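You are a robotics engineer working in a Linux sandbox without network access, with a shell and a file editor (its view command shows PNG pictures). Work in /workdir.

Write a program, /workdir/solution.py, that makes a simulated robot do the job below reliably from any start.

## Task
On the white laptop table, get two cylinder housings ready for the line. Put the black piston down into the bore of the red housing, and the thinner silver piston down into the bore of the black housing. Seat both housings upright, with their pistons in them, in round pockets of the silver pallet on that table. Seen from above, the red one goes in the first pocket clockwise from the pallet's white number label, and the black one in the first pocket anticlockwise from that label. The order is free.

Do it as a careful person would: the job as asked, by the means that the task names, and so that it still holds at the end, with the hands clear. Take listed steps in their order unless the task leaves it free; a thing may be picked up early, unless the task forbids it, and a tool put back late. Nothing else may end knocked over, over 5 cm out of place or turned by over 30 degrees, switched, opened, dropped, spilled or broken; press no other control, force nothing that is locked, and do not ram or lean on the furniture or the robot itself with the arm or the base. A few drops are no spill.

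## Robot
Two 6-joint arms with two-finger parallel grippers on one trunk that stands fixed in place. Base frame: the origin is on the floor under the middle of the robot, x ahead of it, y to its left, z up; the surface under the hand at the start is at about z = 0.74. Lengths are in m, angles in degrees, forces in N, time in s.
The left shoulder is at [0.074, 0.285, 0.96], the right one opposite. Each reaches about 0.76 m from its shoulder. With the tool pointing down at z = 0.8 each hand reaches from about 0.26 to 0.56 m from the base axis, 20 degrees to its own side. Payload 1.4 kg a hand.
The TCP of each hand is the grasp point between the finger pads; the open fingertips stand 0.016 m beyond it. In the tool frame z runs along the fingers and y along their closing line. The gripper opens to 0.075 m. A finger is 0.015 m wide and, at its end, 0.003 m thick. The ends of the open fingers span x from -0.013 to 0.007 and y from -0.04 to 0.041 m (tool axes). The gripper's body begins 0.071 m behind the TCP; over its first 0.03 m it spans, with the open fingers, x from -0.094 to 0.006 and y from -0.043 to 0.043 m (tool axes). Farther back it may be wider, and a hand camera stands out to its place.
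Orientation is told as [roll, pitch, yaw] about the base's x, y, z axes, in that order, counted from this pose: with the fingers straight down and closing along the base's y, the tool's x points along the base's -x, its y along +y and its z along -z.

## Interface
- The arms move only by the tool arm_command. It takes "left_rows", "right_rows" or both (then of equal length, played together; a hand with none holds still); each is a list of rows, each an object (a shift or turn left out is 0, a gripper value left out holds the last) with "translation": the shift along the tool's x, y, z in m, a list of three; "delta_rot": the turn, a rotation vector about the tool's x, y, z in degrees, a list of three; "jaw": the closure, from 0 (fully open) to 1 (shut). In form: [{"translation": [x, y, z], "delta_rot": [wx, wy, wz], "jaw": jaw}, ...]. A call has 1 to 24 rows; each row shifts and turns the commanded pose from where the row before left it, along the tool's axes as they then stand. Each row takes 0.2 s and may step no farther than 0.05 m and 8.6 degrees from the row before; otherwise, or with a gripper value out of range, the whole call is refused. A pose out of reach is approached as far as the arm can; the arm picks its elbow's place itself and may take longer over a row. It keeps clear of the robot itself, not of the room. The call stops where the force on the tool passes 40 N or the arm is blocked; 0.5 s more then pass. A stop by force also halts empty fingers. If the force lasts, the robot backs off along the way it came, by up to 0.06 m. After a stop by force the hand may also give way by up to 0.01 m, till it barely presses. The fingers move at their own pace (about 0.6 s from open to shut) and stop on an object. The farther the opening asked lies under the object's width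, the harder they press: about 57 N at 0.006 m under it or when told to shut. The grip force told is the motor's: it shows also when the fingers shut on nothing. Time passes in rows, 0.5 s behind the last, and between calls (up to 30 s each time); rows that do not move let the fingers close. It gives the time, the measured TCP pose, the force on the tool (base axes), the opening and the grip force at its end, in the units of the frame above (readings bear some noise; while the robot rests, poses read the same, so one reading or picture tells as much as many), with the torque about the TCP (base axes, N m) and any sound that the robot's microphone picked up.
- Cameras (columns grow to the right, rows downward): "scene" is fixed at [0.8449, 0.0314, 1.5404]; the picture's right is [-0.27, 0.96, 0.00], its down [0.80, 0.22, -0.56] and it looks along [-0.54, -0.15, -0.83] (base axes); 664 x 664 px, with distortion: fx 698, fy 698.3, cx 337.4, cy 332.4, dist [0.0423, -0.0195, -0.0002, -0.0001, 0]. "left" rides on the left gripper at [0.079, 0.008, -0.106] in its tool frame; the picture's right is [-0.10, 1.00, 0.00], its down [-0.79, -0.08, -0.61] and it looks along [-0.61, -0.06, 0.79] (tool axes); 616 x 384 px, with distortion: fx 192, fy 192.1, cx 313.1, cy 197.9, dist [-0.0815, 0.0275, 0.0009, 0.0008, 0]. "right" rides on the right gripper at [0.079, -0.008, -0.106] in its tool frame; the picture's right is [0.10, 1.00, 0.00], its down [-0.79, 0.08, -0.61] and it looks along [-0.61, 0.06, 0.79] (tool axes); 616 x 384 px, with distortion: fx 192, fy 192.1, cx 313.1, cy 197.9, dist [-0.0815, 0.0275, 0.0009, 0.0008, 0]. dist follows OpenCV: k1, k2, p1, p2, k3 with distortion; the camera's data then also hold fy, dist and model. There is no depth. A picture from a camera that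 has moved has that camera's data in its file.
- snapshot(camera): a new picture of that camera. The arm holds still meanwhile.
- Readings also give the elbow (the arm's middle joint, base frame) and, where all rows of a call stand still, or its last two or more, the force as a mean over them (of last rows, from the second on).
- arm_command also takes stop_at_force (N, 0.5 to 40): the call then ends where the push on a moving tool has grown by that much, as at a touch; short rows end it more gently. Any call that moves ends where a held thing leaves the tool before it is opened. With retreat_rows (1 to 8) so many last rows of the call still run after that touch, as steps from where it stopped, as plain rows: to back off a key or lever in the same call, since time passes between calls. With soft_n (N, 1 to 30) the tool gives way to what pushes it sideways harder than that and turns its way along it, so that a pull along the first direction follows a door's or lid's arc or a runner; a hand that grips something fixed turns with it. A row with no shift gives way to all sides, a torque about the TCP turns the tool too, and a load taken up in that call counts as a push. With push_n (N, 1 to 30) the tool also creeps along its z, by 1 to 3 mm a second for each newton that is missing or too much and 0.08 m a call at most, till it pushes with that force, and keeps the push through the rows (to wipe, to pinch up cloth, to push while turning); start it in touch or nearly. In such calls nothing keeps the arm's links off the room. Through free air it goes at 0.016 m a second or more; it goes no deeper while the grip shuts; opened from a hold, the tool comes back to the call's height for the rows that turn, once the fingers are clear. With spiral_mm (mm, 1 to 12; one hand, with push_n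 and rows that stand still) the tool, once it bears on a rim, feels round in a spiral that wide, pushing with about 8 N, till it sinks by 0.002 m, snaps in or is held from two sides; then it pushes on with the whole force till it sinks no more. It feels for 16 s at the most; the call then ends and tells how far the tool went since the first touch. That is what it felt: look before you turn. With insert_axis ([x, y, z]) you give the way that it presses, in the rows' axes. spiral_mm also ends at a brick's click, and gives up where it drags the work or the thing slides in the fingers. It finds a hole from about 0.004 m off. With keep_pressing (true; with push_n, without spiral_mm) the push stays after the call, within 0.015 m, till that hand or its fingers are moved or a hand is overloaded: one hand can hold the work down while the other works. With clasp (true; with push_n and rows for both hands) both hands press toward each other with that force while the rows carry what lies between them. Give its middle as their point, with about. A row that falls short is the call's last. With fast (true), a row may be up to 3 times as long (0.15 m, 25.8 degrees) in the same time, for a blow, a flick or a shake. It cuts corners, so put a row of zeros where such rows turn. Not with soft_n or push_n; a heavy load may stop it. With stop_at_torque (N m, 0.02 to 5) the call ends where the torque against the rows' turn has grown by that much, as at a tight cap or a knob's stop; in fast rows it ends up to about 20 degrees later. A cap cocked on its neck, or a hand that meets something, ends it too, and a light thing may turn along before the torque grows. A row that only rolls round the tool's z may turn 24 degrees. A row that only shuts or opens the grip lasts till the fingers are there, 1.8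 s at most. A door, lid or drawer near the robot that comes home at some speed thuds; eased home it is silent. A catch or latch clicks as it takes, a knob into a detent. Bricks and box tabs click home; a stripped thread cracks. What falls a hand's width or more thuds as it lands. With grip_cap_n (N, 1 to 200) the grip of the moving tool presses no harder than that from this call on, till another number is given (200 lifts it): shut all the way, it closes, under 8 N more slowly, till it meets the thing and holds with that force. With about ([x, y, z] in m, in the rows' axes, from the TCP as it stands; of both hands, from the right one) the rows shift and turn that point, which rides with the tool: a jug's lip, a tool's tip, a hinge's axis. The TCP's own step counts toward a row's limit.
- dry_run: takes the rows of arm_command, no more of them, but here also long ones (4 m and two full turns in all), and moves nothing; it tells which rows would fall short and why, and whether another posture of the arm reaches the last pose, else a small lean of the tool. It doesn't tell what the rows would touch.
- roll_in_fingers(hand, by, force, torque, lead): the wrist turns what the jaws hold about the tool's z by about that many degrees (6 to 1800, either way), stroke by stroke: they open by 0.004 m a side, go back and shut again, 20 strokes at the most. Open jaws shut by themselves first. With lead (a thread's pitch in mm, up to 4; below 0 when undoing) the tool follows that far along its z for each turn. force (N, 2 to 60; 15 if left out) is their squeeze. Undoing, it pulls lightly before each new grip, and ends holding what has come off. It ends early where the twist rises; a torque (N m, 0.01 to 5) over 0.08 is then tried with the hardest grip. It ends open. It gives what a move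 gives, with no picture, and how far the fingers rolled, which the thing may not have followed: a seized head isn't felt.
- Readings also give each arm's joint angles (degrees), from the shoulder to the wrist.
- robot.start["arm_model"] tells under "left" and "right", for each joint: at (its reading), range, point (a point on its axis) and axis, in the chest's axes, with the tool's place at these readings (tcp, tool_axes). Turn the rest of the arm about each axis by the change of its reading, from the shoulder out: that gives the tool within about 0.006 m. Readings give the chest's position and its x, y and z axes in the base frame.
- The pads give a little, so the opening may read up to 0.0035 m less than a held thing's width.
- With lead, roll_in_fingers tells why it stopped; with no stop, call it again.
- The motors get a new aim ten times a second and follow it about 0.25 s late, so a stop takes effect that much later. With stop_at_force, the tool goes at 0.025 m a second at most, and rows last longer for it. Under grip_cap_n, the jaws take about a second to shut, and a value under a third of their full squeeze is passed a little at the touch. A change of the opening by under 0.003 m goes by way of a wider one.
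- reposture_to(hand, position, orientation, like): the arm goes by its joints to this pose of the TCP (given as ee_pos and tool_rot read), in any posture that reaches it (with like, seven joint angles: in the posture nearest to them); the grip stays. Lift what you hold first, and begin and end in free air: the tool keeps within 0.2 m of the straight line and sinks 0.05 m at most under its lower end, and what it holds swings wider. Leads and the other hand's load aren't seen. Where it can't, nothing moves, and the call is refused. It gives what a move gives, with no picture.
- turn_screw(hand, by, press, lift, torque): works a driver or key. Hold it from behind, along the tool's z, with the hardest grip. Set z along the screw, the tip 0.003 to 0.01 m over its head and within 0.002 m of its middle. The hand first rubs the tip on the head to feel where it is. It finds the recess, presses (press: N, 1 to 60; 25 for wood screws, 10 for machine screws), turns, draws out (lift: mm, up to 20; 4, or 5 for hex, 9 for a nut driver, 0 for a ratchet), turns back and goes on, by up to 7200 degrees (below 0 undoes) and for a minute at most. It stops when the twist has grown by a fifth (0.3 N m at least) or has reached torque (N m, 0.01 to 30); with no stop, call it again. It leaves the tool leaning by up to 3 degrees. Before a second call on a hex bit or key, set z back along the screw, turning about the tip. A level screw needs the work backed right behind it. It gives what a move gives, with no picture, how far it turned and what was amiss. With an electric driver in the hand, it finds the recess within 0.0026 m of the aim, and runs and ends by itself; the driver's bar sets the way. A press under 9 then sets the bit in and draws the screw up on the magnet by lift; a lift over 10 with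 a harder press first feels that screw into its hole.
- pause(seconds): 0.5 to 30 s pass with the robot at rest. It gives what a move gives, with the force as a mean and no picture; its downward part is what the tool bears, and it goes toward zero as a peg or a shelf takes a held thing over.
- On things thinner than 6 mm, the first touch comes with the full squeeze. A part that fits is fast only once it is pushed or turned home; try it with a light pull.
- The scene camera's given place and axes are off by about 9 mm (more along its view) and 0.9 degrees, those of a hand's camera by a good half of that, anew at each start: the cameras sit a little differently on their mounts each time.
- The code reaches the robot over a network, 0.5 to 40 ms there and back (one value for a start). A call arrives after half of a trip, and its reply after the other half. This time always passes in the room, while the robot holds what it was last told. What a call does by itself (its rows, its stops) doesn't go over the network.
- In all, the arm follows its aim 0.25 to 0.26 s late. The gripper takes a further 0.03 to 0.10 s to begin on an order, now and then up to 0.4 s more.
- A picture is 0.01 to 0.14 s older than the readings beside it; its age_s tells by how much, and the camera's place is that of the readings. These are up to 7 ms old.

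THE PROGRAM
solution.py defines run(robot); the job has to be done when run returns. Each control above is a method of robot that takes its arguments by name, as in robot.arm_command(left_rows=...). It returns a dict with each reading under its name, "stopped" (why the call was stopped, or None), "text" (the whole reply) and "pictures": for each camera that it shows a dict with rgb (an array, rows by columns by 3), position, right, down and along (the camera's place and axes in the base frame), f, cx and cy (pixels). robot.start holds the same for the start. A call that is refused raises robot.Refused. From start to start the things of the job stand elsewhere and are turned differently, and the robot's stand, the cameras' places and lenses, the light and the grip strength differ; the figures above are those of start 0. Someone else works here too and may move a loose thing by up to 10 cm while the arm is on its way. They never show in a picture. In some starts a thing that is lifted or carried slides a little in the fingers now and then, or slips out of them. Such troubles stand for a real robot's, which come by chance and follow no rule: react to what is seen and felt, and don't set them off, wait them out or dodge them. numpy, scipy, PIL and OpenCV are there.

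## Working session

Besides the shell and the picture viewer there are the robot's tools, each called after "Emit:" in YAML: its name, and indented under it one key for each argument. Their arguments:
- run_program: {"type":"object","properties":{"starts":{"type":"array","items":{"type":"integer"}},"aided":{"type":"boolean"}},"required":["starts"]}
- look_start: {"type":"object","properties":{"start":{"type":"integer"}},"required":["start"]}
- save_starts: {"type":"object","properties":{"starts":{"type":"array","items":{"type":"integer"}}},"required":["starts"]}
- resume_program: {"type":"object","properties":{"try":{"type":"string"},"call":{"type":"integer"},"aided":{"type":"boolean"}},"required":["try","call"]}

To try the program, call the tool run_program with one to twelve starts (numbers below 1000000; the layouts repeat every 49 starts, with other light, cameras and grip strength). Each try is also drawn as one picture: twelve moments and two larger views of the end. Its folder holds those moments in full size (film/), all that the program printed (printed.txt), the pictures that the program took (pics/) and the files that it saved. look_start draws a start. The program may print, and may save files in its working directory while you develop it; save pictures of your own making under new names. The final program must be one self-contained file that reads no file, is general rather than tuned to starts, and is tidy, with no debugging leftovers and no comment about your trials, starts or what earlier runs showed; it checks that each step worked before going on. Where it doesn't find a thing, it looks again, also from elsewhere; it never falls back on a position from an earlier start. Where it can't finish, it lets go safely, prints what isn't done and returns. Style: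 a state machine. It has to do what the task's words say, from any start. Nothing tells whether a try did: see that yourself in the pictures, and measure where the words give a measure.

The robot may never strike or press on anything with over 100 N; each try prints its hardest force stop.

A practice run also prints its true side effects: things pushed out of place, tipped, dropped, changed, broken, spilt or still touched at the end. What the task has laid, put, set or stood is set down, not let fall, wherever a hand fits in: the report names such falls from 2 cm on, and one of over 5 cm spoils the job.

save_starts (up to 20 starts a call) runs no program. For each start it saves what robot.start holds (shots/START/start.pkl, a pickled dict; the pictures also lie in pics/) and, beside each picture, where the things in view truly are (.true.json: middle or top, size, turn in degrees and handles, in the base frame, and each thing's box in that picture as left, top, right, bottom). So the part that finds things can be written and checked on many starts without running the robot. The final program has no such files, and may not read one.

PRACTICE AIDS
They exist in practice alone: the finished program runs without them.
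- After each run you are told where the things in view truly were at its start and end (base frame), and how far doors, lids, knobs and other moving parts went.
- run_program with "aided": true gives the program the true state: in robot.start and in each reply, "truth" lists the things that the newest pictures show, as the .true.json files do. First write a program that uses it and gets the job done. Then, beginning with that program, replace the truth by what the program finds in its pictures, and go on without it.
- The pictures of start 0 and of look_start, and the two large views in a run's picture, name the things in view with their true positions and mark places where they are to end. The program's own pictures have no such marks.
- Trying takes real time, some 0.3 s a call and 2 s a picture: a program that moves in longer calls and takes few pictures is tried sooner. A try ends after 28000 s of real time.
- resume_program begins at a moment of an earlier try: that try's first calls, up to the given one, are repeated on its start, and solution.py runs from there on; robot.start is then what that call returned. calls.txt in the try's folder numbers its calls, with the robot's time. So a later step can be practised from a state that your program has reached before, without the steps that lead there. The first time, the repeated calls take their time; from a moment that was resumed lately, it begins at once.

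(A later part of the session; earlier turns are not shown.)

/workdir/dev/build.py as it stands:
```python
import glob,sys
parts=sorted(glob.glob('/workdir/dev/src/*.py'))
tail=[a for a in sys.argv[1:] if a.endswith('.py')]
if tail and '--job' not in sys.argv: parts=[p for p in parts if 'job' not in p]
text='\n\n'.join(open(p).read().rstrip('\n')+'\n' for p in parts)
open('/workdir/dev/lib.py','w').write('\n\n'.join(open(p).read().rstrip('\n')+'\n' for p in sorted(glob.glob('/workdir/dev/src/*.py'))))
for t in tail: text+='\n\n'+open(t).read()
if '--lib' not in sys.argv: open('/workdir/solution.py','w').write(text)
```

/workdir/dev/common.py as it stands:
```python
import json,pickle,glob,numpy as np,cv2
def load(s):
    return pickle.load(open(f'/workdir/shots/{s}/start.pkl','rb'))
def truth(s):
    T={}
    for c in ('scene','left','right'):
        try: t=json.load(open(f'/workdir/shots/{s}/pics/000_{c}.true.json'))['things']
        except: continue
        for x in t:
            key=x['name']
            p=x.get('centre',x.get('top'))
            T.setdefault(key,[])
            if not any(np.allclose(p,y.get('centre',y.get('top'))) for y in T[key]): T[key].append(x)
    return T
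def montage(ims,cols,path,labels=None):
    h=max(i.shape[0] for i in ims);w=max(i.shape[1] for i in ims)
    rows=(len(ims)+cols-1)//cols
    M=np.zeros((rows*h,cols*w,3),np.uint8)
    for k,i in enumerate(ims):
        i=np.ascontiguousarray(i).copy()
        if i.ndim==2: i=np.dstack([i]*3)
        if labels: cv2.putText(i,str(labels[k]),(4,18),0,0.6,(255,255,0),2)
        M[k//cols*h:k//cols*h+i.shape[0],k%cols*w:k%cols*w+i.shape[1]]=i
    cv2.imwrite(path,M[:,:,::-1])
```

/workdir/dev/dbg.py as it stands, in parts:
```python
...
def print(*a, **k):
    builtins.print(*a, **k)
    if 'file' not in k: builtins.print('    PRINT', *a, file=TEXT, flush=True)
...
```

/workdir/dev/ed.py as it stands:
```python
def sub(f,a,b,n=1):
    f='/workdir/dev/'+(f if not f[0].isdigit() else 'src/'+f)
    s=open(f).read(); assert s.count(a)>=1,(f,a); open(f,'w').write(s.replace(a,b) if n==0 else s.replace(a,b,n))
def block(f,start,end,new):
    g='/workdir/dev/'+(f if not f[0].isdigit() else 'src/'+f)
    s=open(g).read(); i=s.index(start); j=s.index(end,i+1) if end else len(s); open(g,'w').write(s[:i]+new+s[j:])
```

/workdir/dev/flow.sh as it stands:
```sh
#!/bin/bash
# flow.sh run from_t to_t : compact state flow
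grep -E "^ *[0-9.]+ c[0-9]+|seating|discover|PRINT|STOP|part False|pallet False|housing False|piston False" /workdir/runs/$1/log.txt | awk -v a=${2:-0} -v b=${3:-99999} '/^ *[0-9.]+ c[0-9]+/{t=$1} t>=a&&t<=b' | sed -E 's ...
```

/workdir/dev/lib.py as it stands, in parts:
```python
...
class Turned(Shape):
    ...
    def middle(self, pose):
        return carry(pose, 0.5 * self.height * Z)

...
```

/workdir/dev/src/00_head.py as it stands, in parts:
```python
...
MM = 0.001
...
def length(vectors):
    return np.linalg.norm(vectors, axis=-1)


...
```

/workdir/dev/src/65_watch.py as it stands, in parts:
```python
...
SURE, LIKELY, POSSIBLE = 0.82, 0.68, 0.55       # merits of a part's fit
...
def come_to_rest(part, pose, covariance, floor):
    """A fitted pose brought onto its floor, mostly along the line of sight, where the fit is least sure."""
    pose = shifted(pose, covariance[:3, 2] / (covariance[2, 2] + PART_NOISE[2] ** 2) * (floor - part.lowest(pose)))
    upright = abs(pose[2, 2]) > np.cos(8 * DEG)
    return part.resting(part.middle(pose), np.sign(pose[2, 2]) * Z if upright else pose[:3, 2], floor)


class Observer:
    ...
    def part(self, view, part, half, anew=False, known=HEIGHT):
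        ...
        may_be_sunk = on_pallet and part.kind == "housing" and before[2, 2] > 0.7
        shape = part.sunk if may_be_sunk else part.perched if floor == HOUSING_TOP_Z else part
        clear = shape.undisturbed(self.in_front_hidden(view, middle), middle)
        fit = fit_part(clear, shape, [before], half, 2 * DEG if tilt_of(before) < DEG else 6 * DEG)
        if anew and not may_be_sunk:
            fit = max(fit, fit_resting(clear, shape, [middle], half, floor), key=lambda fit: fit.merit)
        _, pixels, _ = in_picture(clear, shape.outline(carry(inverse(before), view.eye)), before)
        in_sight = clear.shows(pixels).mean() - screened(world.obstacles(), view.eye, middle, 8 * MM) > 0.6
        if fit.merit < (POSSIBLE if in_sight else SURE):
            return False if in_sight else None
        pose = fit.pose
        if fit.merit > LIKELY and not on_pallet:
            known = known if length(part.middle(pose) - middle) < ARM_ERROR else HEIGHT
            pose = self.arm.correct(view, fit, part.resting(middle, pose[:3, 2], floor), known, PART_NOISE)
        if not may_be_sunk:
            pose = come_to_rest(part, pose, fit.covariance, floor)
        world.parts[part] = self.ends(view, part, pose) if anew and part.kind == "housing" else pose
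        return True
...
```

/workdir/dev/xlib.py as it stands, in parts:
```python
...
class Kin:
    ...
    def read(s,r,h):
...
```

```bash
cd /workdir/dev; cat > q14.py <<'EOF'
import glob,re,numpy as np,sys
rows=[]
for f in sorted(glob.glob('../runs/0[23]*/log.txt')):
    run=f.split('/')[2]
    if int(run[:3])<21: continue
    L=open(f).read().split('\n')
    st=[i for i,l in enumerate(L) if re.match(r'\s*\d+\.\d c\d+ ',l)]
    for a,b,c in zip(st,st[1:],st[2:]+[len(L)-1]):
        w=L[a].split()
        if w[2]!='approach': continue
        part=w[3]+' '+w[4];k=-1;m=None
        for l in L[a:b]:
            if l.startswith('    look'): k+=1;m=None
            mm=re.match(r'\s+fit (\w+ \w+) x\d+ merit ([-\d.]+) sup ([-\d.]+) seen ([-\d.]+)',l)
            if mm and mm[1]==part and m is None: m=(float(mm[2]),float(mm[3]),float(mm[4]))
            mm=re.match(r'\s+part (\w+) moved \[(.*)\] tilt (\d+)',l)
            if mm:
                d=np.array(mm[2].split(),float)
                nxt=L[b].split()[2]; nn=L[c].split()[2] if len(L[c].split())>2 else ''
                rows.append((run,w[0],part,k,mm[1],np.hypot(*d[:2]),m,nxt,nn))
for k in (1,2):
  for kind in ('silver piston','black piston','red housing','black housing'):
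    R=[r for r in rows if r[3]==k and r[2]==kind]
    T=[r for r in R if r[4]=='True']
    print(k,kind,len(R),'true',len(T),'false',sum(r[4]=='False' for r in R),'moved pct',np.percentile([r[5] for r in T],[50,90,97,100]).round(1),'merit',np.percentile([r[6][0] for r in T],[3,10,50]).round(2))
for r in rows:
    if r[3]>0 and r[4]=='True' and r[5]>4.5: print(r[:5],round(r[5],1),r[6:])
print('failed grips')
for r in rows:
    if r[3]==2 and r[7]=='grip' and r[8]!='lift': print(r[:5],round(r[5],1),r[6:])
EOF
python q14.py
```

```text
Traceback (most recent call last):
  File "/workdir/dev/q14.py", line 25, in <module>
    print(k,kind,len(R),'true',len(T),'false',sum(r[4]=='False' for r in R),'moved pct',np.percentile([r[5] for r in T],[50,90,97,100]).round(1),'merit',np.percentile([r[6][0] for r in T],[3,10,50]).round(2))
                                                                                                                                                                        ~~~~^^^
TypeError: 'NoneType' object is not subscriptable
```

```bash
cd /workdir/dev; sed -i 's/np.percentile(\[r\[6\]\[0\] for r in T\]/np.percentile([r[6][0] for r in T if r[6]]/' q14.py; python q14.py
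```

```text
1 silver piston 164 true 138 false 14 moved pct [ 1.7  3.2  5.5 13.8] merit [0.6  0.71 1.05]
1 black piston 145 true 141 false 4 moved pct [ 1.3  2.9  3.5 10.6] merit [0.94 0.99 1.04]
1 red housing 164 true 160 false 4 moved pct [ 0.9  1.9  2.4 13.9] merit [0.88 0.92 1.02]
1 black housing 148 true 147 false 1 moved pct [0.9 2.  2.4 3.1] merit [0.78 0.85 0.98]
2 silver piston 152 true 127 false 11 moved pct [ 1.3  2.8  3.7 11.7] merit [0.62 0.75 0.94]
2 black piston 141 true 134 false 7 moved pct [ 1.2  2.9  4.  11.8] merit [0.96 0.97 1.01]
2 red housing 160 true 160 false 0 moved pct [0.9 1.8 2.6 2.9] merit [0.79 0.83 0.94]
2 black housing 147 true 147 false 0 moved pct [1.1 1.9 2.2 3. ] merit [0.73 0.78 0.92]
('021_start11', '56.4', 'red housing', 1, 'True') 13.9 ((0.94, 0.6, 1.0), 'grip', 'lift')
('021_start11', '137.3', 'black piston', 2, 'True') 4.8 ((0.96, 0.62, 1.0), 'grip', 'lift')
('021_start47', '553.2', 'silver piston', 1, 'True') 13.8 ((0.71, 0.36, 1.0), 'grip', 'examine')
('022_start34', '648.7', 'silver piston', 1, 'True') 11.6 ((0.66, 0.34, 1.0), 'search', 'search')
('028_start164', '495.3', 'silver piston', 1, 'True') 10.9 ((0.64, 0.3, 1.0), 'grip', 'search')
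('028_start166', '161.3', 'silver piston', 2, 'True') 11.7 ((0.87, 0.47, 1.0), 'grip', 'lift')
('028_start166', '227.5', 'black piston', 1, 'True') 5.0 ((1.05, 0.75, 1.0), 'grip', 'lift')
('031_start201', '266.5', 'black piston', 2, 'True') 5.6 ((0.91, 0.57, 1.0), 'grip', 'lift')
('031_start8', '235.5', 'black piston', 1, 'True') 10.6 ((0.86, 0.49, 1.0), 'grip', 'lift')
('031_start8', '235.5', 'black piston', 2, 'True') 11.8 ((0.97, 0.6, 1.0), 'grip', 'lift')
('032_start173', '198.5', 'silver piston', 1, 'True') 5.6 ((1.09, 0.57, 1.0), 'grip', 'lift')
('033_start184', '253.2', 'silver piston', 1, 'True') 4.8 ((0.91, 0.45, 1.0), 'grip', 'lift')
('034_start189', '437.9', 'silver piston', 2, 'True') 8.1 ((0.67, 0.31, 1.0), 'grip', 'lift')
('035_start202', '139.7', 'silver piston', 1, 'True') 6.0 ((0.94, 0.48, 1.0), 'grip', 'lift')
('035_start42', '294.8', 'silver piston', 2, 'True') 11.7 ((0.64, 0.36, 1.0), 'grip', 'recover')
failed grips
('021_start47', '553.2', 'silver piston', 2, 'True') 2.6 ((0.73, 0.39, 1.0), 'grip', 'examine')
('022_start28', '436.8', 'silver piston', 2, 'True') 1.3 (None, 'grip', 'examine')
('023_start17', '207.4', 'silver piston', 2, 'None') 0.0 ((0.03, 0.03, 0.78), 'grip', 'examine')
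('023_start46', '377.0', 'silver piston', 2, 'None') 0.0 ((0.02, 0.03, 0.74), 'grip', 'examine')
('024_start0', '48.6', 'black housing', 2, 'True') 1.4 ((0.98, 0.67, 1.0), 'grip', 'recover')
('024_start10', '89.9', 'black housing', 2, 'True') 1.2 ((1.02, 0.67, 1.0), 'grip', 'recover')
('024_start13', '92.8', 'red housing', 2, 'True') 1.2 ((0.93, 0.57, 1.0), 'grip', 'recover')
('024_start13', '233.6', 'black piston', 2, 'True') 1.0 ((1.03, 0.69, 1.0), 'grip', 'recover')
('024_start16', '45.0', 'red housing', 2, 'True') 1.4 ((0.92, 0.57, 1.0), 'grip', 'recover')
('024_start16', '217.3', 'silver piston', 2, 'True') 2.9 ((0.83, 0.48, 1.0), 'grip', 'recover')
('024_start19', '138.3', 'red housing', 2, 'True') 0.9 ((0.93, 0.58, 1.0), 'grip', 'recover')
('024_start19', '361.6', 'black piston', 2, 'True') 2.8 ((1.04, 0.67, 0.88), 'grip', 'examine')
('024_start19', '417.3', 'black piston', 2, 'True') 3.4 ((1.04, 0.69, 0.92), 'grip', 'examine')
('024_start19', '470.1', 'black piston', 2, 'True') 1.5 ((0.98, 0.65, 0.95), 'grip', 'examine')
('024_start19', '535.0', 'black piston', 2, 'True') 2.6 ((0.91, 0.56, 1.0), 'grip', 'examine')
('024_start24', '41.6', 'black housing', 2, 'True') 0.3 ((0.97, 0.62, 1.0), 'grip', 'recover')
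('024_start24', '210.3', 'black piston', 2, 'True') 2.6 ((1.04, 0.7, 1.0), 'grip', 'recover')
('024_start3', '161.5', 'black piston', 2, 'True') 2.2 ((1.02, 0.69, 1.0), 'grip', 'recover')
('028_start164', '233.4', 'silver piston', 2, 'None') 0.0 ((0.03, 0.03, 0.63), 'grip', 'examine')
('028_start164', '372.3', 'silver piston', 2, 'False') 0.0 ((0.39, 0.26, 1.0), 'grip', 'examine')
('028_start164', '442.5', 'silver piston', 2, 'False') 0.0 ((0.31, 0.26, 1.0), 'grip', 'examine')
('028_start164', '495.3', 'silver piston', 2, 'True') 3.0 ((0.62, 0.34, 1.0), 'grip', 'search')
('030_start164', '218.9', 'silver piston', 2, 'None') 0.0 ((0.03, 0.04, 0.91), 'grip', 'examine')
('031_start42', '197.4', 'silver piston', 2, 'True') 0.1 ((0.76, 0.4, 0.92), 'grip', 'examine')
('034_start43', '203.8', 'silver piston', 2, 'None') 0.0 ((0.02, 0.03, 0.69), 'grip', 'examine')
('035_start42', '294.8', 'silver piston', 2, 'True') 11.7 ((0.64, 0.36, 1.0), 'grip', 'recover')
```

```bash
cd /workdir/dev; cat > /tmp/e.py <<'EOF'
from ed import *
sub('65_watch.py','''        if fit.merit < (POSSIBLE if in_sight else SURE):
''','''        jump = length((part.middle(come_to_rest(part, fit.pose, fit.covariance, floor)) - middle)[:2])
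        if fit.merit < (POSSIBLE if in_sight and (may_be_sunk or jump < half + 2 * MM) else SURE):
''')
EOF
PYTHONPATH=.:$PYTHONPATH python /tmp/e.py; python build.py --lib; ./flow.sh 033_start185 | cut -c1-2500; echo; cat src/10_kinematics.py; cat pl.py; grep -l "" ../runs/*start38/printed.txt ../runs/*start87/printed.txt ../runs/*start136/printed.txt 2>/dev/null
```

```text
0 survey None r|disc True [638.2 290. 740. ] 0|disc True [500.5 336.7 740. ] 0|disc True [727.6 308.6 740. ] 0|disc True [535.4 426.7 740. ] 0|disc True [436. 147.6 748.1] 93|8 choose None r|36 calibrate rh l|53 choose rh l|53 approach bh l|72 grip bh l|76 lift bh l|78 carry bh l|83 align bh l|88 land bh l|92 slide bh l|101 inspect bh l|seating 0.68 TRUE [0. 0. 12.] t0|103 choose bh l|103 approach rh l|part False |119 examine rh l|part False |120 search rh l|disc True [604. 379.6 740. ] 0|120 choose rh l|120 approach rh l|137 grip rh l|140 lift rh l|142 carry rh l|148 align rh l|159 land rh l|160 slide rh l|167 inspect rh l|seating 0.73 TRUE [1. 0. 12.] t0|169 choose rh l|169 examine sp l|part False |182 search sp l|disc no|182 search sp l|disc no|193 search sp l|disc True [731.9 340.7 748.4] 99|205 choose sp l|205 examine sp l|part False |221 search sp l|disc no|225 search sp l|disc True [777.9 244.5 740. ] 0|234 choose sp l|234 examine sp l|239 choose sp l|239 tip_lid sp l|239 choose sp l|239 examine sp l|270 choose sp l|270 approach bp l|314 grip bp l|317 lift bp l|319 carry bp l|325 align bp l|330 land bp l|332 slide bp l|339 inspect bp l|seating 0.81 TRUE [0. 1. 12.] t0|341 choose bp l|341 search sp l|disc no|341 search sp l|disc True [779.1 243.8 740. ] 0|378 choose sp l|378 examine sp l|384 choose sp l|384 search sp l|disc True [554.8 23.2 748.3] 96|421 choose sp l|434 calibrate sp r|454 choose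 sp r|454 examine sp r|459 search sp r|disc no|476 search sp l|disc True [779.6 244.3 740. ] 0|482 choose sp l|482 examine sp l|488 choose sp l|488 search sp l|disc no|521 search sp l|disc no|530 search sp l|disc no|538 search sp l|disc no|548 search sp l|disc no|558 search sp l|disc no|570 search sp l|disc no|570 search sp l|disc True [778.2 242.6 740. ] 0|591 choose sp l|591 examine sp l|595 choose sp l|595 search sp l|disc True [436.8 146.3 748.1] 93|632 choose sp l|632 examine sp l|part False |664 search sp l|disc True [688.8 286.6 748.1] 92|669 choose sp l|669 examine sp l|679 choose sp l|679 approach sp l|713 choose sp l|713 give_up sp l|713 choose sp l|713 inspect bh l|seating 0.75 TRUE [1. 0. 12.] t0|723 choose bh l|723 finish None l|PRINT Not done: the sp is not in its place.|

# ---------------------------------------------------------------- kinematics
# Joints are counted as on the right arm: swing, shoulder, elbow, wrist pitch, wrist yaw, roll.

SHOULDER_OUT, SHOULDER_Z = 0.02, 0.96
UPPER_ARM = 0.264
FOREARM = np.array([0.245, 0.0, 0.06])
WRIST_LINK = 0.074
TCP_FROM_WRIST = np.array([0.044, 0.0, 0.1663])
TOOL_AT_HOME = turn(90 * DEG * Y)
TOOL_DOWN = np.diag([-1.0, 1.0, -1.0])
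JOINT_LOW = np.array([-140, -85, 28, -86, -80, -116]) * DEG
JOINT_HIGH = np.array([140, 115, 170, 86, 80, 116]) * DEG
# The last stretch before each limit, and the cost of using it up. A straight elbow is weak along the arm.
JOINT_ZONE = np.array([15, 15, 32, 18, 15, 15]) * DEG
JOINT_COST = np.array([3, 3, 6, 3, 3, 2])


def turns(axis, angles):
    """Rotation matrices about a coordinate axis, for any array of angles."""
    skew = np.cross(np.eye(3), axis)
    angles = np.asarray(angles)[..., None, None]
    return np.eye(3) + np.sin(angles) * skew + (1 - np.cos(angles)) * (skew @ skew)


def link_frames(base, joints):
    """(origin, axes) of the six joints and of the tool; joints may be an array of postures."""
    swing, shoulder, elbow, pitch, yaw, roll = np.moveaxis(joints, -1, 0)
    steps = [(np.zeros(3), Z, swing), (SHOULDER_OUT * X, Y, shoulder), (UPPER_ARM * Z, Y, elbow - 90 * DEG),
             (FOREARM, Y, pitch), (WRIST_LINK * X, -Z, yaw), (np.zeros(3), X, roll)]
    origin, axes, links = base, np.eye(3), []
    for offset, axis, angle in steps:
        origin = origin + axes @ offset
        axes = axes @ turns(axis, angle)
        links.append((origin, axes))
    axes = axes @ TOOL_AT_HOME
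    return links + [(origin + axes @ TCP_FROM_WRIST, axes)]


def tool_pose(base, joints):
    return frame(*link_frames(base, joints)[-1])


def jacobian(base, joints, point):
    """Shift and turn of a point that rides with the tool, per unit turn of each joint."""
    links = link_frames(base, joints)
    axes = [rotation @ axis for (_, rotation), axis in zip(links, (Z, Y, Y, Y, -Z, X))]
    return np.array([np.r_[np.cross(axis, point - origin), axis] for (origin, _), axis in zip(links, axes)]).T


def solve_joints(base, poses, stretch=False):
    """Elbow-up joint angles for a tool pose or an array of them; where the arm is too short, nan or stretched out."""
    rotation = poses[..., :3, :3]
    wrist = poses[..., :3, 3] - rotation @ TCP_FROM_WRIST - base
    swing = np.arctan2(wrist[..., 1], wrist[..., 0])
    rest = turns(Z, -swing) @ rotation @ TOOL_AT_HOME.T
    slope = np.arctan2(-rest[..., 2, 0], rest[..., 0, 0])
    yaw = -np.arcsin(np.clip(rest[..., 1, 0], -1, 1))
    roll = np.arctan2(-rest[..., 1, 2], rest[..., 1, 1])
    out = length(wrist[..., :2]) - SHOULDER_OUT - WRIST_LINK * np.cos(slope)
    up = wrist[..., 2] + WRIST_LINK * np.sin(slope)
    forearm = length(FOREARM)
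    cosine = (out ** 2 + up ** 2 - UPPER_ARM ** 2 - forearm ** 2) / (2 * UPPER_ARM * forearm)
    bend = np.arccos(np.clip(cosine, -1, 1) if stretch else np.where(np.abs(cosine) <= 1, cosine, np.nan))
    shoulder = np.arctan2(out, up) - np.arctan2(forearm * np.sin(bend), UPPER_ARM + forearm * np.cos(bend))
    elbow = bend + np.arctan2(FOREARM[2], FOREARM[0])
    return np.stack([swing, shoulder, elbow, slope - shoulder - elbow + 90 * DEG, yaw, roll], -1)


def joint_strain(joints):
    """Cost of a posture for coming near the joints' limits; infinite where it is out of reach."""
    room = np.nan_to_num(np.minimum(joints - JOINT_LOW, JOINT_HIGH - joints), nan=-1.0)
    return np.where(room.min(-1) > 0, (1 - room / JOINT_ZONE).clip(0) ** 2 @ JOINT_COST, np.inf)


def tool_axes(azimuth, lean, roll):
    """Tool pointing down, rolled about its fingers, then leant so that they point toward `azimuth`."""
    return turns(Z, azimuth) @ turns(Y, -np.asarray(lean)) @ TOOL_DOWN @ turns(Z, roll)
from d4 import *
class Fake:
    Refused=Exception
    def __init__(s,k): s.start=load(k)
def world_of(s):
    cam,cell,pal=C[s];T=truth(s);W=World();W.cell=shifted(room(T),.74*Z) if 'laptop lid' in T else cell
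    if 'carrier pallet' in T: t=T['carrier pallet'][0];W.pallet=frame([*t['centre'][:2],.781],turn(t['yaw']*DEG*Z))
    else: W.pallet=levelled(pal,.781)
    v=View(load(s)['pictures']['scene'],cam)
    for p,t in true_parts(T).items():
        ax=Z
        if t['tilt']>8:
            f=search_part(v,p,np.array(t['centre']),.03,TABLE_Z,lambda p:True);ax=f.pose[:3,2]
        W.parts[p]=p.resting(t['centre'],ax,TABLE_Z)
    return W
def plan_all(s):
    W=world_of(s);R=Fake(s);arms=[Arm(R,'right'),Arm(R,'left')];o=f'{s:2d}';t0=time.time()
    base=arms[s==38].base;order=sorted((RED_HOUSING,BLACK_HOUSING),key=lambda p:-length((W.seat(p)[:3,3]-base)[:2]))+[BLACK_PISTON,SILVER_PISTON]
    for p in order:
        for A in (arms[::-1] if s==38 else arms):
            P=Planner(A,W);g=P.grasp(p)
            if g: break
        o+=f" |{p.colour[0]}{p.kind[0]}{'L' if A.side=='left' else ''} "
        if not g: o+='NONE'
        else:
            pose=W.parts[p];T=g.tool(p,pose);H=squared_up(p,inverse(T)@pose);sl=P.slide(p,H);q=solve_joints(A.base,T)/DEG
            sk=np.arcsin(T[:3,1]@pose[:3,2])/DEG
            o+=f"c{g.cost:.1f} l{lean_of(H[:3,2])/DEG:.0f}"+(f" y{q[4]:.0f},{q[5]:.0f}" if abs(q[4])+abs(q[5])>30 else '')+(f" sk{sk:.0f}" if abs(sk)>3 else '')+(' b' if g.bite<.004 else '')
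            if sl and sl.cost<DETOUR_COST+1: o+=(f" t{sl.tilt/DEG:.0f}" if round(sl.tilt/DEG) not in(8,20) else '')+(f" s{(sl.spin-sl.plane)/DEG:.0f}" if abs(sl.spin-sl.plane)>.1 else '')
            else: d=P.set_down(p,H);o+=f" DOWN t{tilt_of(d.pose)/DEG:.0f}"
        W.parts[p]=W.seat(p)
    print(o,f'{time.time()-t0:.0f}s',flush=True)
if __name__=='__main__':
    for s in (range(int(sys.argv[1]),49,2) if len(sys.argv)==2 else map(int,sys.argv[2:])): plan_all(s)
../runs/025_start38/printed.txt
```

```bash
cd /workdir/dev; cat src/40_arm.py src/55_world.py
```

```text
# ---------------------------------------------------------------- one arm

FULL_OPEN = 0.075
GRIP_FORCE = 30
ROW_SHIFT, ROW_TURN, ROWS_A_CALL = 0.04, 8 * DEG, 24
STICTION = np.array([0.22, 0.7, 0.6, 0.4, 0.3, 0.25]) * DEG     # how far a joint trails its aim
OFFSET_DRIFT, DRIFT_SPAN = 1 * DEG, 50 * DEG                    # how much the offsets change, over how far a move
MOST_DROOP, MOST_SHORTFALL = 1.5 * DEG, 25 * MM                 # of a joint and of the tool, with nothing in the way
SWING, SHOULDER, WRIST_YAW, ROLL = 0, 1, 4, 5


class Interrupted(Exception):
    """A move ended early: the arm met something, fell short or lost what it held."""


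class Arm:
    """Moves one arm and keeps an estimate of how its true pose differs from the readings.

    `offsets` holds what is to be added to the six joint readings and to the x and y of the shoulder, `doubt` their
    covariance. They change with the posture, so away from the last picture they fall back to their usual values.
    """

    def __init__(self, robot, side):
        self.robot, self.side = robot, side
        self.shoulder = np.array([*robot.start["arm_model"][side]["point"][0][:2], SHOULDER_Z])
        self.take(robot.start)
        self.aim, self.droop = self.read.copy(), np.zeros(6)
        self.mount = inverse(tool_pose(self.shoulder, self.read)) @ camera_pose(robot.start["pictures"][side])
        self.offsets = np.zeros(8)
        self.doubt = np.diag([3 * DEG] * 6 + [0.015] * 2) ** 2
        self.usual_offsets, self.usual_doubt = self.offsets, self.doubt
        self.calibrated = False
        self.last_seen_at = self.read
        self.stopped_at = []

    def take(self, reply):
        roll, pitch, yaw = np.radians(reply[self.side + "_tool_rot"])
        rotation = turn(yaw * Z) @ turn(pitch * Y) @ turn(roll * X) @ TOOL_DOWN
        self.read = solve_joints(self.shoulder, frame(reply[self.side + "_ee_pos"], rotation), stretch=True)
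        self.width, self.told_joints = reply[self.side + "_width"], list(reply[self.side + "_joint angles"])

    @property
    def base(self):
        return self.shoulder + [*self.offsets[6:], 0]

    @property
    def joints(self):
        return self.read + self.offsets[:6]

    @property
    def tool(self):
        return tool_pose(self.base, self.joints)

    def posture(self, tool):
        """Joint angles for a pose of the tool, or for the nearest that the stretched arm reaches."""
        joints = solve_joints(self.base, tool, stretch=True)
        return np.clip(joints - self.offsets[:6], JOINT_LOW, JOINT_HIGH) + self.offsets[:6]

    def call(self, control, **arguments):
        try:
            reply = control(**arguments)
        except self.robot.Refused as refusal:
            raise Interrupted(str(refusal)) from refusal
        self.take(reply)
        if reply["stopped"] or "out of reach" in reply["text"]:
            self.aim = self.read
            self.stopped_at.append(self.joints)
            raise Interrupted(reply["stopped"] or "out of reach")

    def play(self, rows, **options):
        self.call(self.robot.arm_command, **{self.side + "_rows": rows}, **options)

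    def anchor(self):
        """Command the tool's present pose outright. Rows count from the commanded pose, which a stop leaves unknown."""
        aim = np.clip(self.read + self.droop, JOINT_LOW, JOINT_HIGH)
        pose = tool_pose(self.shoulder, aim)
        angles = Rotation.from_matrix(pose[:3, :3] @ TOOL_DOWN.T).as_euler("xyz", degrees=True)
        self.call(self.robot.reposture_to, hand=self.side, position=pose[:3, 3].tolist(), orientation=angles.tolist(),
                  like=self.told_joints)
        self.aim = aim

    def command(self, aims):
        """Play joint aims, one a row."""
        for first in range(0, len(aims), ROWS_A_CALL):
            batch = aims[first:first + ROWS_A_CALL]
            poses = [tool_pose(self.shoulder, aim) for aim in [self.aim, *batch]]
            steps = [inverse(before) @ after for before, after in zip(poses, poses[1:])]
            self.play([{"translation": step[:3, 3].tolist(), "delta_rot": (turn_of(step[:3, :3]) / DEG).tolist()}
                       for step in steps])
            self.aim = batch[-1]

    def rows_to(self, start, end, pace):
        """Joint aims on the straight line between two postures, in steps that a row may take."""
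        for count in itertools.count(1):
            aims = np.linspace(start, end, count + 1)
            origins, axes = link_frames(self.shoulder, aims)[-1]
            cosines = (np.sum(axes[1:] * axes[:-1], (1, 2)) - 1) / 2
            if length(np.diff(origins, axis=0)).max() <= pace * ROW_SHIFT and cosines.min() >= np.cos(pace * ROW_TURN):
                return list(aims[1:])

    def travel(self, postures, pace, frozen=(), in_air=True):
        """Go through true postures, aiming past each by what the joints' friction holds back.

        In free air, what is missing at the end tells how far the joints droop there.
        """
        aims, start = [self.aim], self.joints
        for before, posture in zip([start, *postures], postures):
            aim = posture - self.offsets[:6] + self.droop + STICTION * np.tanh((posture - before) / (0.15 * DEG))
            aim[list(frozen)] = (self.read + self.droop)[list(frozen)]
            aims += self.rows_to(aims[-1], aim, pace)
        self.command(aims[1:])
        if in_air:
            if length((tool_pose(self.base, postures[-1]) - self.tool)[:3, 3]) > MOST_SHORTFALL:
                self.stopped_at.append(self.joints)
                raise Interrupted("something holds the arm back")
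            moved = np.abs(postures[-1] - start) > 0.5 * DEG
            self.droop = (self.droop + 0.6 * moved * (postures[-1] - self.joints)).clip(-MOST_DROOP, MOST_DROOP)

    def move(self, tool, pace=0.3, in_air=True):
        """Take the tool to a pose nearby on a straight line."""
        start = self.tool
        shares = np.linspace(0, 1, int(length((tool - start)[:3, 3]) / 0.015) + 2)[1:]
        self.travel([self.posture(between(start, tool, share)) for share in shares], pace, in_air=in_air)

    def home_in(self, tool, tolerance):
        """Move to a pose nearby, and once or twice again if the tool comes to rest off it."""
        for _ in range(3):
            if length(tool[:3, 3] - self.tool[:3, 3]) > tolerance:
                self.move(tool, 0.25)

    def rise(self, height):
        self.move(shifted(self.tool, height * Z), in_air=False)

    def nudge(self, point, goal, direction):
        """Bring a point of the tool frame level with a goal along one direction, by shaking a single joint."""
        at_rest = self.read + self.droop
        for _ in range(4):
            place = carry(self.tool, point)
            error = (goal - place) @ direction
            if abs(error) < 0.4 * MM:
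                break
            joint = WRIST_YAW if abs(error) < 4 * MM else SWING
            step = error / (jacobian(self.base, self.joints, place)[:3, joint] @ direction)
            at_rest[joint] = self.read[joint] + self.droop[joint] + step
            swings = np.sign(step) * STICTION[joint] * np.array([3, -2.6, 2.3, -1.9, 1.6, -1.2, 0])
            self.command(list(at_rest + np.outer(swings, np.eye(6)[joint])))

    def set_opening(self, opening):
        """Ease the joints' strain, so that nothing jerks, then move the fingers and wait for them."""
        self.command(self.rows_to(self.aim, self.read + self.droop, 0.5))
        row = {"jaw": float(np.clip(1 - opening / FULL_OPEN, 0, 1))}
        for _ in range(5):
            before = self.width
            self.play([row], grip_cap_n=GRIP_FORCE)
            if abs(self.width - opening) < 1.5 * MM or abs(self.width - before) < 0.4 * MM:
                break

    def keep_calibration(self):
        self.usual_offsets, self.usual_doubt = self.offsets, self.doubt + np.diag([OFFSET_DRIFT] * 6 + [0, 0]) ** 2
        self.calibrated = True

    def look(self):
        picture = self.robot.snapshot(camera=self.side)["pictures"][self.side]
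        moved = length((self.read - self.last_seen_at) * [1, 1, 1, 1, 1, 0.5]) + 2 * DEG
        if self.calibrated:
            kept = np.exp(-0.5 * (moved / DRIFT_SPAN) ** 2)
            self.offsets = kept * self.offsets + (1 - kept) * self.usual_offsets
            self.doubt = kept ** 2 * self.doubt + (1 - kept ** 2) * self.usual_doubt
        else:
            self.doubt = self.doubt + np.diag([OFFSET_DRIFT * moved / DRIFT_SPAN] * 6 + [0, 0]) ** 2
        self.last_seen_at = self.read
        view = View(picture, self.tool @ self.mount)
        Fingers(self.width).hide(view, self.tool)
        return view

    def would_show(self, points, opening):
        """Whether points of the tool frame would be in the hand's picture, with the fingers at this opening."""
        view = View(self.robot.start["pictures"][self.side], self.mount)
        Fingers(opening).hide(view, frame())
        return view.shows(view.project(points), 12)

    def correct(self, view, fit, truth, known, noise):
        """Improve the offsets by a fit whose true pose is known in some components of its twist.

        The view is moved with the arm, and the fit's pose is returned as it then stands.
        """
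        seen = inverse(view.pose) @ fit.pose
        slopes = np.c_[jacobian(self.base, self.joints, fit.pose[:3, 3]), np.eye(6, 2)][known]
        spread = slopes @ self.doubt @ slopes.T + (fit.covariance + np.diag(noise) ** 2)[np.ix_(known, known)]
        gain = self.doubt @ slopes.T @ np.linalg.inv(spread)
        self.offsets = self.offsets + gain @ twist_between(fit.pose, truth)[known]
        self.doubt = self.doubt - gain @ slopes @ self.doubt
        view.pose = self.tool @ self.mount
        return view.pose @ seen

    def find_mount(self, view):
        """Place the camera on the hand from where it sees the open fingers; whether they were clear."""
        fingers, bare = Fingers(self.width), copy.copy(view)
        bare.pose, bare.hidden = self.mount, 0 * view.hidden
        shifts = grid(span(0.016, MM), span(0.016, MM), span(0.012, 3 * MM)) @ self.mount[:3, :3].T
        guess, _ = best_shift(bare, fingers, frame(), shifts)
        fit = fit_outline(bare, fingers, guess, [0.01] * 3 + [0.3 * DEG] * 3, reach=3)
        if fit.support < 0.55:
            return False
        self.mount = inverse(fit.pose) @ self.mount
        view.pose, view.hidden = self.tool @ self.mount, bare.hidden
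        fingers.hide(view, self.tool)
        return True
# ---------------------------------------------------------------- what stands where

@dataclass
class Solid:
    """A box, or a cylinder about its z axis: the pose of its middle and its half sizes."""
    pose: np.ndarray
    half: np.ndarray
    is_round: bool = False

    def distance(self, points):
        local = np.abs((points - self.pose[:3, 3]) @ self.pose[:3, :3])
        beyond = [local[..., axis] - self.half[axis] for axis in range(3)]
        if self.is_round:
            beyond[:2] = [np.hypot(local[..., 0], local[..., 1]) - self.half[0]]
        return np.sqrt(sum(gap.clip(0) ** 2 for gap in beyond)) + np.maximum.reduce(beyond).clip(None, 0)

    def blocks(self, starts, ends):
        """Whether the straight ways between these points pass through it; a cylinder counts as a box."""
        start, step = (starts - self.pose[:3, 3]) @ self.pose[:3, :3], (ends - starts) @ self.pose[:3, :3] + 1e-12
        near, far = np.sort([(-self.half - start) / step, (self.half - start) / step], 0)
        return np.maximum(near.max(-1), 0) < np.minimum(far.min(-1), 1)


def box(pose, low, high):
    """A box by two opposite corners, in mm in a frame."""
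    low, high = np.array(low) * MM, np.array(high) * MM
    return Solid(pose @ frame((low + high) / 2), (high - low) / 2)


TABLE = box(frame(TABLE_Z * Z), (-900, -1200, -200), (1500, 1200, 0))
HOUSING_TOP_Z = Pallet.top_z - Pallet.pocket_depth + RED_HOUSING.height
FLOORS = (TABLE_Z, Pallet.top_z, HOUSING_TOP_Z, TABLE_Z + Cell.laptop_height)


class World:
    """The poses of the cell, the pallet and the parts, as far as they are known."""
    pocket_sides = {RED_HOUSING: -1, BLACK_HOUSING: 1}      # clockwise and anticlockwise from the label
    housing_for = {BLACK_PISTON: RED_HOUSING, SILVER_PISTON: BLACK_HOUSING}

    def __init__(self):
        self.cell = self.pallet = None
        self.laptop = Laptop()
        self.parts = {}
        self.handled, self.placed = set(), set()
        self.ends_told = set()                      # housings of which it has been seen which end is open
        self.failed_grips = defaultdict(list)       # of each part, the tool's axes
        self.false_finds = defaultdict(list)        # of each part, places where it proved not to be

    def seat(self, part):
        """The pose in which a part is to end."""
        if part.kind == "housing":
            return self.pallet @ frame([*Pallet.pocket * [1, self.pocket_sides[part]], -Pallet.pocket_depth])
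        housing = self.housing_for[part]
        return (self.parts[housing] if housing in self.placed else self.seat(housing)) @ frame(BORE_FLOOR * Z)

    def over_pallet(self, place):
        return self.pallet is not None and np.all(np.abs(carry(inverse(self.pallet), place)[:2]) < Pallet.half_size)

    def on_pallet(self):
        return {part: pose for part, pose in self.parts.items() if self.over_pallet(part.middle(pose))}

    def move_pallet(self, pose):
        """Take a new pose of the pallet; what stands on it goes with it."""
        pose = levelled(pose, Pallet.top_z)
        for part, before in self.on_pallet().items():
            self.parts[part] = pose @ inverse(self.pallet) @ before
        self.pallet = pose

    def floor_at(self, place):
        """Height of what a part would stand on at a place; None off the table."""
        if self.over_pallet(place):
            seated = self.placed.intersection(self.pocket_sides)
            taken = any(length((self.seat(housing)[:3, 3] - place)[:2]) < housing.radius for housing in seated)
            return HOUSING_TOP_Z if taken else Pallet.top_z
        spot = tuple(map(float, carry(inverse(self.cell), place)[:2]))
        for area, height in ((Cell.laptop, Cell.laptop_height), (Cell.table, 0)):
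            if cv2.pointPolygonTest(np.float32(area), spot, False) > 0:
                return TABLE_Z + height
        return None

    def furniture(self):
        """The laptop's base, plug and lead, the next station, and the robot's own beam, trunk and shoulders."""
        solids = [box(self.cell, (-370, -12, 0), (0, 250, 24)),
                  box(self.cell, (0, 152, 0), (36, 168, 30)),
                  box(self.cell, (445, -500, -200), (1200, 290, 85)),
                  box(self.cell, (520, -500, 0), (1200, 290, 250)),
                  box(frame(), (-60, -425, 825), (190, 425, 895)),
                  box(frame(), (-60, -60, 825), (60, 60, 1400)),
                  *(Solid(frame([0.06, y, 0.985]), np.array([0.07, 0.07, 0.095]), True) for y in (-0.3, 0.3))]
        for start, end in zip(Cell.lead, Cell.lead[1:]):
            stretch = self.cell @ frame([*start, 0], turn(bearing(end - start) * Z))
            solids.append(box(stretch, (0, -4, 0), (length(end - start) / MM, 4, 15 if start[0] < 0.1 else 10)))
        return solids

    def screen_at(self, along):
        """The place half way up the laptop's screen that is so far from its near side."""
        return carry(self.cell @ self.laptop.lid, [-along, 0.11, 0])

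    def lid_zone(self):
        """The space round and under the laptop's lid, which the hand enters only on the way to a grasp."""
        overhangs = self.laptop.angle > 100 * DEG
        return box(self.cell @ self.laptop.lid, (-370, -4, -14), (12, 262, 200 if overhangs else 14))

    def obstacles(self, without=()):
        """All that stands on or over the table: the furniture, the laptop's lid, the pallet and the parts."""
        solids = self.furniture()
        if Screen not in without:
            solids.append(box(self.cell @ self.laptop.lid, (-370, -4, -4), (0, 250, 7)))
        if self.pallet is not None:
            solids.append(box(self.pallet, (*-Pallet.half_size / MM, -41), (*Pallet.half_size / MM, 0)))
        for part, pose in self.parts.items():
            if part not in without:
                half = np.array([part.radius, part.radius, 0.5 * part.height])
                solids.append(Solid(pose @ frame(half[2] * Z), half, True))
        return solids


def ball(place, size):
    return place + size * np.r_[np.eye(3), -np.eye(3)]


def screened(solids, eyes, place, size=10 * MM):
    """For each eye, the share of a ball round a place that those solids hide which are not at the place itself."""
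    others = [solid for solid in solids if solid.distance(place) > 3 * MM]
    return np.any([solid.blocks(ball(place, size), eyes[..., None, :]) for solid in others], 0).mean(-1)
```

```bash
cd /workdir/dev; cat ../runs/025_start38/printed.txt; ./flow.sh 025_start38 | cut -c1-2500; echo; python - <<'EOF'
from common import *
T=truth(38)
for k,v in T.items():
    if 'key' in k: continue
    for t in v: print(k,t.get('centre') or t.get('top'),t.get('tilt'))
s=load(38); print(s['arm_model']['left']['point'][0], s['arm_model']['left']['range'])
EOF
ls ../shots/38/pics
```

```text
choose: stopped in row 7 (left hand): the force on the tool passed its limit at 40 N (the readings are from after the stop); the commanded pose is now the measured one
choose: stopped in row 8 (left hand): the force on the tool passed its limit at 40 N (the readings are from after the stop); the commanded pose is now the measured one
choose: stopped in row 7 (left hand): the force on the tool passed its limit at 40 N (the readings are from after the stop); the commanded pose is now the measured one
choose: stopped in row 9 (left hand): the force on the tool passed its limit at 40 N (the readings are from after the stop); the commanded pose is now the measured one
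choose: stopped in row 2 (left hand): the force on the tool passed its limit at 40 N (the readings are from after the stop); the commanded pose is now the measured one
choose: stopped in row 4 (left hand): the force on the tool passed its limit at 40 N (the readings are from after the stop); the commanded pose is now the measured one
choose: stopped in row 10 (left hand): the force on the tool passed its limit at 40 N (the readings are from after the stop); the commanded pose is now the measured one
choose: stopped in row 3 (left hand): the force on the tool passed its limit at 40 N (the readings are from after the stop); the commanded pose is now the measured one
choose: stopped in row 14 (left hand): the force on the tool passed its limit at 40 N (the readings are from after the stop); the commanded pose is now the measured one
choose: stopped in row 20 (left hand): the force on the tool passed its limit at 40 N (the readings are from after the stop); the commanded pose is now the measured one
choose: stopped in row 24 (left hand): the force on the tool passed its limit at 40 N (the readings are from after the stop); the commanded pose is now the measured one
choose: stopped in row 8 (left hand): the force on the tool passed its limit at 40 N (the readings are from after the stop); the commanded pose is now the measured one
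choose: stopped in row 9 (left hand): the force on the tool passed its limit at 40 N (the readings are from after the stop); the commanded pose is now the measured one
choose: stopped in row 9 (left hand): the force on the tool passed its limit at 40 N (the readings are from after the stop); the commanded pose is now the measured one
choose: stopped in row 24 (left hand): the force on the tool passed its limit at 40 N (the readings are from after the stop); the commanded pose is now the measured one
choose: stopped in row 23 (left hand): the force on the tool passed its limit at 40 N (the readings are from after the stop); the commanded pose is now the measured one
choose: stopped in row 11 (left hand): the force on the tool passed its limit at 40 N (the readings are from after the stop); the commanded pose is now the measured one
choose: stopped in row 3 (left hand): the force on the tool passed its limit at 40 N (the readings are from after the stop); the commanded pose is now the measured one
choose: stopped in row 19 (left hand): the force on the tool passed its limit at 40 N (the readings are from after the stop); the commanded pose is now the measured one
choose: stopped in row 10 (left hand): the force on the tool passed its limit at 40 N (the readings are from after the stop); the commanded pose is now the measured one
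choose: stopped in row 21 (left hand): the force on the tool passed its limit at 40 N (the readings are from after the stop); the commanded pose is now the measured one
choose: stopped in row 11 (left hand): the force on the tool passed its limit at 40 N (the readings are from after the stop); the commanded pose is now the measured one
choose: stopped in row 24 (left hand): the force on the tool passed its limit at 40 N (the readings are from after the stop); the commanded pose is now the measured one
choose: stopped in row 8 (left hand): the force on the tool passed its limit at 40 N (the readings are from after the stop); the commanded pose is now the measured one
choose: stopped in row 24 (left hand): the force on the tool passed its limit at 40 N (the readings are from after the stop); the commanded pose is now the measured one
Not done: the red housing is not in its place.
Not done: the black housing is not in its place.
Not done: the black piston is not in its place.
Not done: the silver piston is not in its place.
0 survey None r|disc True [641.8 284.5 740. ] 0|disc True [503.7 330. 740. ] 0|disc True [730.4 303.4 740. ] 0|disc True [537.9 421.1 740. ] 0|disc True [511.7 363.1 748.3] 98|8 choose None r|34 calibrate bh l|STOP/SOUND stopped in row 7 (left hand): the force on the tool passed its limit at 40 N (the readings are from after the stop); the commanded pose is now the measurone [] [2.0, 1.9, -0.1]|PRINT choose: stopped in row 7 (left hand): the force on the tool passed its limit at 40 N (the readings are from after the stop); the commanded pose is now the measurone|90 recover bh l|STOP/SOUND stopped in row 8 (left hand): the force on the tool passed its limit at 40 N (the readings are from after the stop); the commanded pose is now the measurone [] [11.3, -2.9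, -1.7]|PRINT choose: stopped in row 8 (left hand): the force on the tool passed its limit at 40 N (the readings are from after the stop); the commanded pose is now the measurone|124 recover bh l|STOP/SOUND stopped in row 7 (left hand): the force on the tool passed its limit at 40 N (the readings are from after the stop); the commanded pose is now the measurone [] [5.4, 0.6, -0.3]|PRINT choose: stopped in row 7 (left hand): the force on the tool passed its limit at 40 N (the readings are from after the stop); the commanded pose is now the measurone|158 recover bh l|STOP/SOUND stopped in row 9 (left hand): the force on the tool passed its limit at 40 N (the readings are from after the stop); the commanded pose is now the measurone [] [7.7, -1.0, 0.6]|PRINT choose: stopped in row 9 (left hand): the force on the tool passed its limit at 40 N (the readings are from after the stop); the commanded pose is now the measurone|193 recover bh l|STOP/SOUND stopped in row 2 (left hand): the force on the tool passed its limit at 40 N (the readings are from after the stop); the commanded pose is now the measurone [] [-16.4, 5.1, 3.1]|PRINT choose: stopped in row 2 (left hand): the force on the tool passed its limit at 40 N (the readings are from after the stop); the commanded pose is now the measurone|245 recover bh l|STOP/SOUND stopped in row 4 (left hand): the force on the tool passed its limit at 40 N (the readings are from after the stop); the commanded pose is now the measurone [] [0.7, 0.7, -0.7]|PRINT choose: stopped in row 4 (left hand): the force on the tool passed its limit at 40 N (the readings are from after the stop); the commanded pose is now the measurone|284 recover bh l|STOP/SOUND stopped in row 10 (le

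large piston [0.534, 0.423, 0.752] 0
large piston [0.381, 0.67, 0.818] 0
housing red [0.639, 0.286, 0.743] None
small piston [0.79, 0.244, 0.752] 0
small piston [0.401, 0.65, 0.818] 0
housing black [0.5, 0.332, 0.743] None
large-bore housing [0.639, 0.286, 0.752] 0
fourth pocket of pallet 04 [0.383, 0.045, 0.777] None
small-bore housing [0.5, 0.332, 0.752] 0
second pocket of pallet 04 [0.455, -0.039, 0.777] None
carrier pallet [0.445, 0.025, 0.76] 0
air pressure knob [0.263, 0.574, 0.943] None
network lead [0.434, 0.302, 0.745] None
teaching pin [0.3, 0.581, 0.805] 0
network plug tab [0.604, 0.132, 0.765] None
network plug [0.603, 0.132, 0.754] 0
[0.06, 0.3, -0.0409] [[-148.0, 173.0], [-88.0, 118.0], [0.0, 0.0], [2.0, 175.0], [-88.0, 88.0], [2.0, 178.0], [-118.0, 118.0]]
000_left.json
000_left.png
000_left.true.json
000_right.json
000_right.png
000_right.true.json
000_scene.json
000_scene.png
000_scene.true.json
```

```bash
cd /workdir/dev; grep -v "^      " ../runs/025_start38/log.txt | head -60 | cut -c1-230; echo; grep -v "^      " ../runs/033_start185/log.txt | head -32 | cut -c1-200
```

```text
   0.0 c0 survey None r w74.7 q[51. 30. 76. 73. -1. 51.] cpu1
    look 0 scene
    search_pallet 0.76 [445.2  20.1 779.3] -139
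    discover red housing True [641.8 284.5 740. ] 0
    discover black housing True [503.7 330.  740. ] 0
    discover silver housing True [730.4 303.4 740. ] 0
    discover black piston True [537.9 421.1 740. ] 0
    discover silver piston True [511.7 363.1 748.3] 98
   8.4 c5 choose None r w74.7 q[-29. -25.  95.  70.   1.   0.] cpu22
  34.5 c6 calibrate black housing l w74.9 q[ 30. -25.  94.  70.   0.   0.] cpu26
    look 1 left
    mount False [  79.4    7.9 -106. ]
    search_pallet 0.57 [449.   11.9 789.7] -140
    look 2 left
    mount True [  77.8    8.1 -101.3]
    search_pallet 0.61 [445.    8.6 791.7] -139
    correct sup 0.61 ev 179 dev [  0.1  11.5 -10.7   1.7   3.7   0.1] offs [ 1.2  0.8 -0.4  3.5  1.5  0.6 11.5 -3.6]
    look 3 left
    search_pallet 0.59 [444.9  21.8 780.7] -139
    correct sup 0.59 ev 159 dev [ 0.2 -1.7  0.3  0.5 -0.3 -0.2] offs [ 0.4  0.5 -0.   3.4  0.8  0.1 14.7 -2.2]
    look 4 left
    search_pallet 0.58 [445.5  19.5 782.3] -139
    correct sup 0.58 ev 168 dev [-0.4  0.6 -1.3  0.  -0.1  0. ] offs [ 0.5  0.3  0.7  2.8  0.8  0.2 14.9 -3.2]
    look 5 left
    laptop moved [4.6 0.6 0.2]
    look 6 left
cost 1.0686529529860112 axes in cell [[-0.52, 0.73, -0.44], [0.85, 0.38, -0.37], [-0.1, -0.56, -0.82]] [ -2.   65.9  62.6  16.6   2.7 -76.2]
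    look 7 left
    laptop moved [-3.9  0.4 -0. ]
  aim 10 tip [10.1 27.2  8.8] force [ 0.8 -1.   0.2]
  aim 20 tip [ 6.1 26.2  8.2] force [12.6 11.3  3. ]
    look 8 left
  aim 30 tip [ 4.8 23.2  3.5] force [14.4 10.2  3.2]
  aim 40 tip [ 2.4 21.6  0. ] force [10.8  5.5  3.6]
    look 9 left
  aim 50 tip [-0.7 19.4 -0. ] force [12.6  5.7  3.3]
  aim 60 tip [-7.  14.5 -2.2] force [13.6  4.8  8.2]
    look 10 left
    STOP/SOUND stopped in row 7 (left hand): the force on the tool passed its limit at 40 N (the readings are from after the stop); the commanded pose is now the measured one [] [2.0, 1.9, -0.1]
    PRINT choose: stopped in row 7 (left hand): the force on the tool passed its limit at 40 N (the readings are from after the stop); the commanded pose is now the measured one
  90.7 c37 recover black housing l w0.0 q[ -4.  83.  27.  36.  -2. -81.] cpu30
    anchored None
    anchored None
    short by 9 [-0.3  0.6  0.2  0.5 -0.1  0.5]
    look 11 left
    laptop moved [ 4.4 -3.3 -0.4]
    look 12 left
cost 1.068778945852775 axes in cell [[0.74, -0.51, -0.44], [-0.66, -0.65, -0.37], [-0.1, 0.56, -0.82]] [-11.6  66.1  62.2  16.8  -2.7  76.2]
    look 13 left
    laptop moved [0. 0. 0.]
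  aim 10 tip [14.2 32.   4.5] force [8.4 5.3 2.1]
  aim 20 tip [13.8 32.4  4.5] force [12.1  7.2  4.7]
    look 14 left
  aim 30 tip [12.5 32.   4.8] force [3.  0.7 5.1]
  aim 40 tip [11.3 31.4  4.6] force [13.2  7.   7.2]
    look 15 left
  aim 50 tip [-1.7 23.  13.4] force [7.5 3.5 7.3]
    STOP/SOUND stopped in row 8 (left hand): the force on the tool passed its limit at 40 N (the readings are from after the stop); the commanded pose is now the measured one [] [11.3, -2.9, -1.7]
    PRINT choose: stopped in row 8 (left hand): the force on the tool passed its limit at 40 N (the readings are from after the stop); the commanded pose is now the measured one
 124.5 c57 recover black housing l w0.0 q[-15.  83.  27.  38. -14.  73.] cpu31

   0.0 c0 survey None r w75.0 q[51. 29. 77. 72. -1. 50.] cpu1
    look 0 scene
    search_pallet 0.68 [434.6  24.2 777.5] -140
    discover red housing True [638.2 290.  740. ] 0
    discover black housing True [500.5 336.7 740. ] 0
    discover silver housing True [727.6 308.6 740. ] 0
    discover black piston True [535.4 426.7 740. ] 0
    discover silver piston True [436.  147.6 748.1] 93
   8.4 c5 choose None r w75.0 q[-29. -25.  95.  70.   0.   0.] cpu27
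  36.7 c6 calibrate red housing l w74.9 q[ 31. -26.  95.  71.   1.   1.] cpu28
    look 1 left
    mount True [  77.4   12.6 -105.8]
    search_pallet 0.65 [451.6   7.8 787.7] -140
    correct sup 0.65 ev 198 dev [-17.1  16.4  -6.7   2.1   4.1  -0.4] offs [ 0.5 -0.1  0.7  3.9  0.9  0.7  7.9 -1.3]
    look 2 left
    search_pallet 0.64 [434.7  24.7 783.1] -140
    correct sup 0.64 ev 196 dev [-0.2 -0.5 -2.1  0.2 -0.1 -0.2] offs [ 0.4  0.   1.   3.4  0.8  0.8  7.9 -1.8]
    look 3 left
    search_pallet 0.63 [434.4  23.9 780.3] -140
    correct sup 0.63 ev 178 dev [ 0.2  0.3  0.7 -0.1  0.2 -0. ] offs [ 0.6 -0.1  1.1  3.5  1.   1.   8.1 -2.6]
  53.8 c15 choose red housing l w74.9 q[-36.  51.  61.  54.  -1. -19.] cpu31
  53.8 c15 approach black housing l w74.9 q[-36.  51.  61.  54.  -1. -19.] cpu38
    grasp cost 1.2 lean 25 skew 0 far [ 0.  0. 60.] at [500.5 336.7 740. ] tilt 0
    look 4 left
    correct sup 0.72 ev 54 dev [3.] offs [ 0.5 -0.3  0.9  3.5  1.   1.   8.  -2.5]
    part True moved [-10.7  -5.4   0. ] tilt 0
    look 5 left
    correct sup 0.66 ev 50 dev [1.2] offs [ 0.6 -0.5  0.9  3.4  1.   1.   8.1 -2.7]
    part True moved [ 0.2 -2.5  0. ] tilt 0
    look 6 left
    correct sup 0.58 ev 42 dev [0.4] offs [ 0.6 -0.6  1.   3.4  1.   1.   8.2 -2.9]
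    part True moved [ 0.1 -0.5  0. ] tilt 0
```

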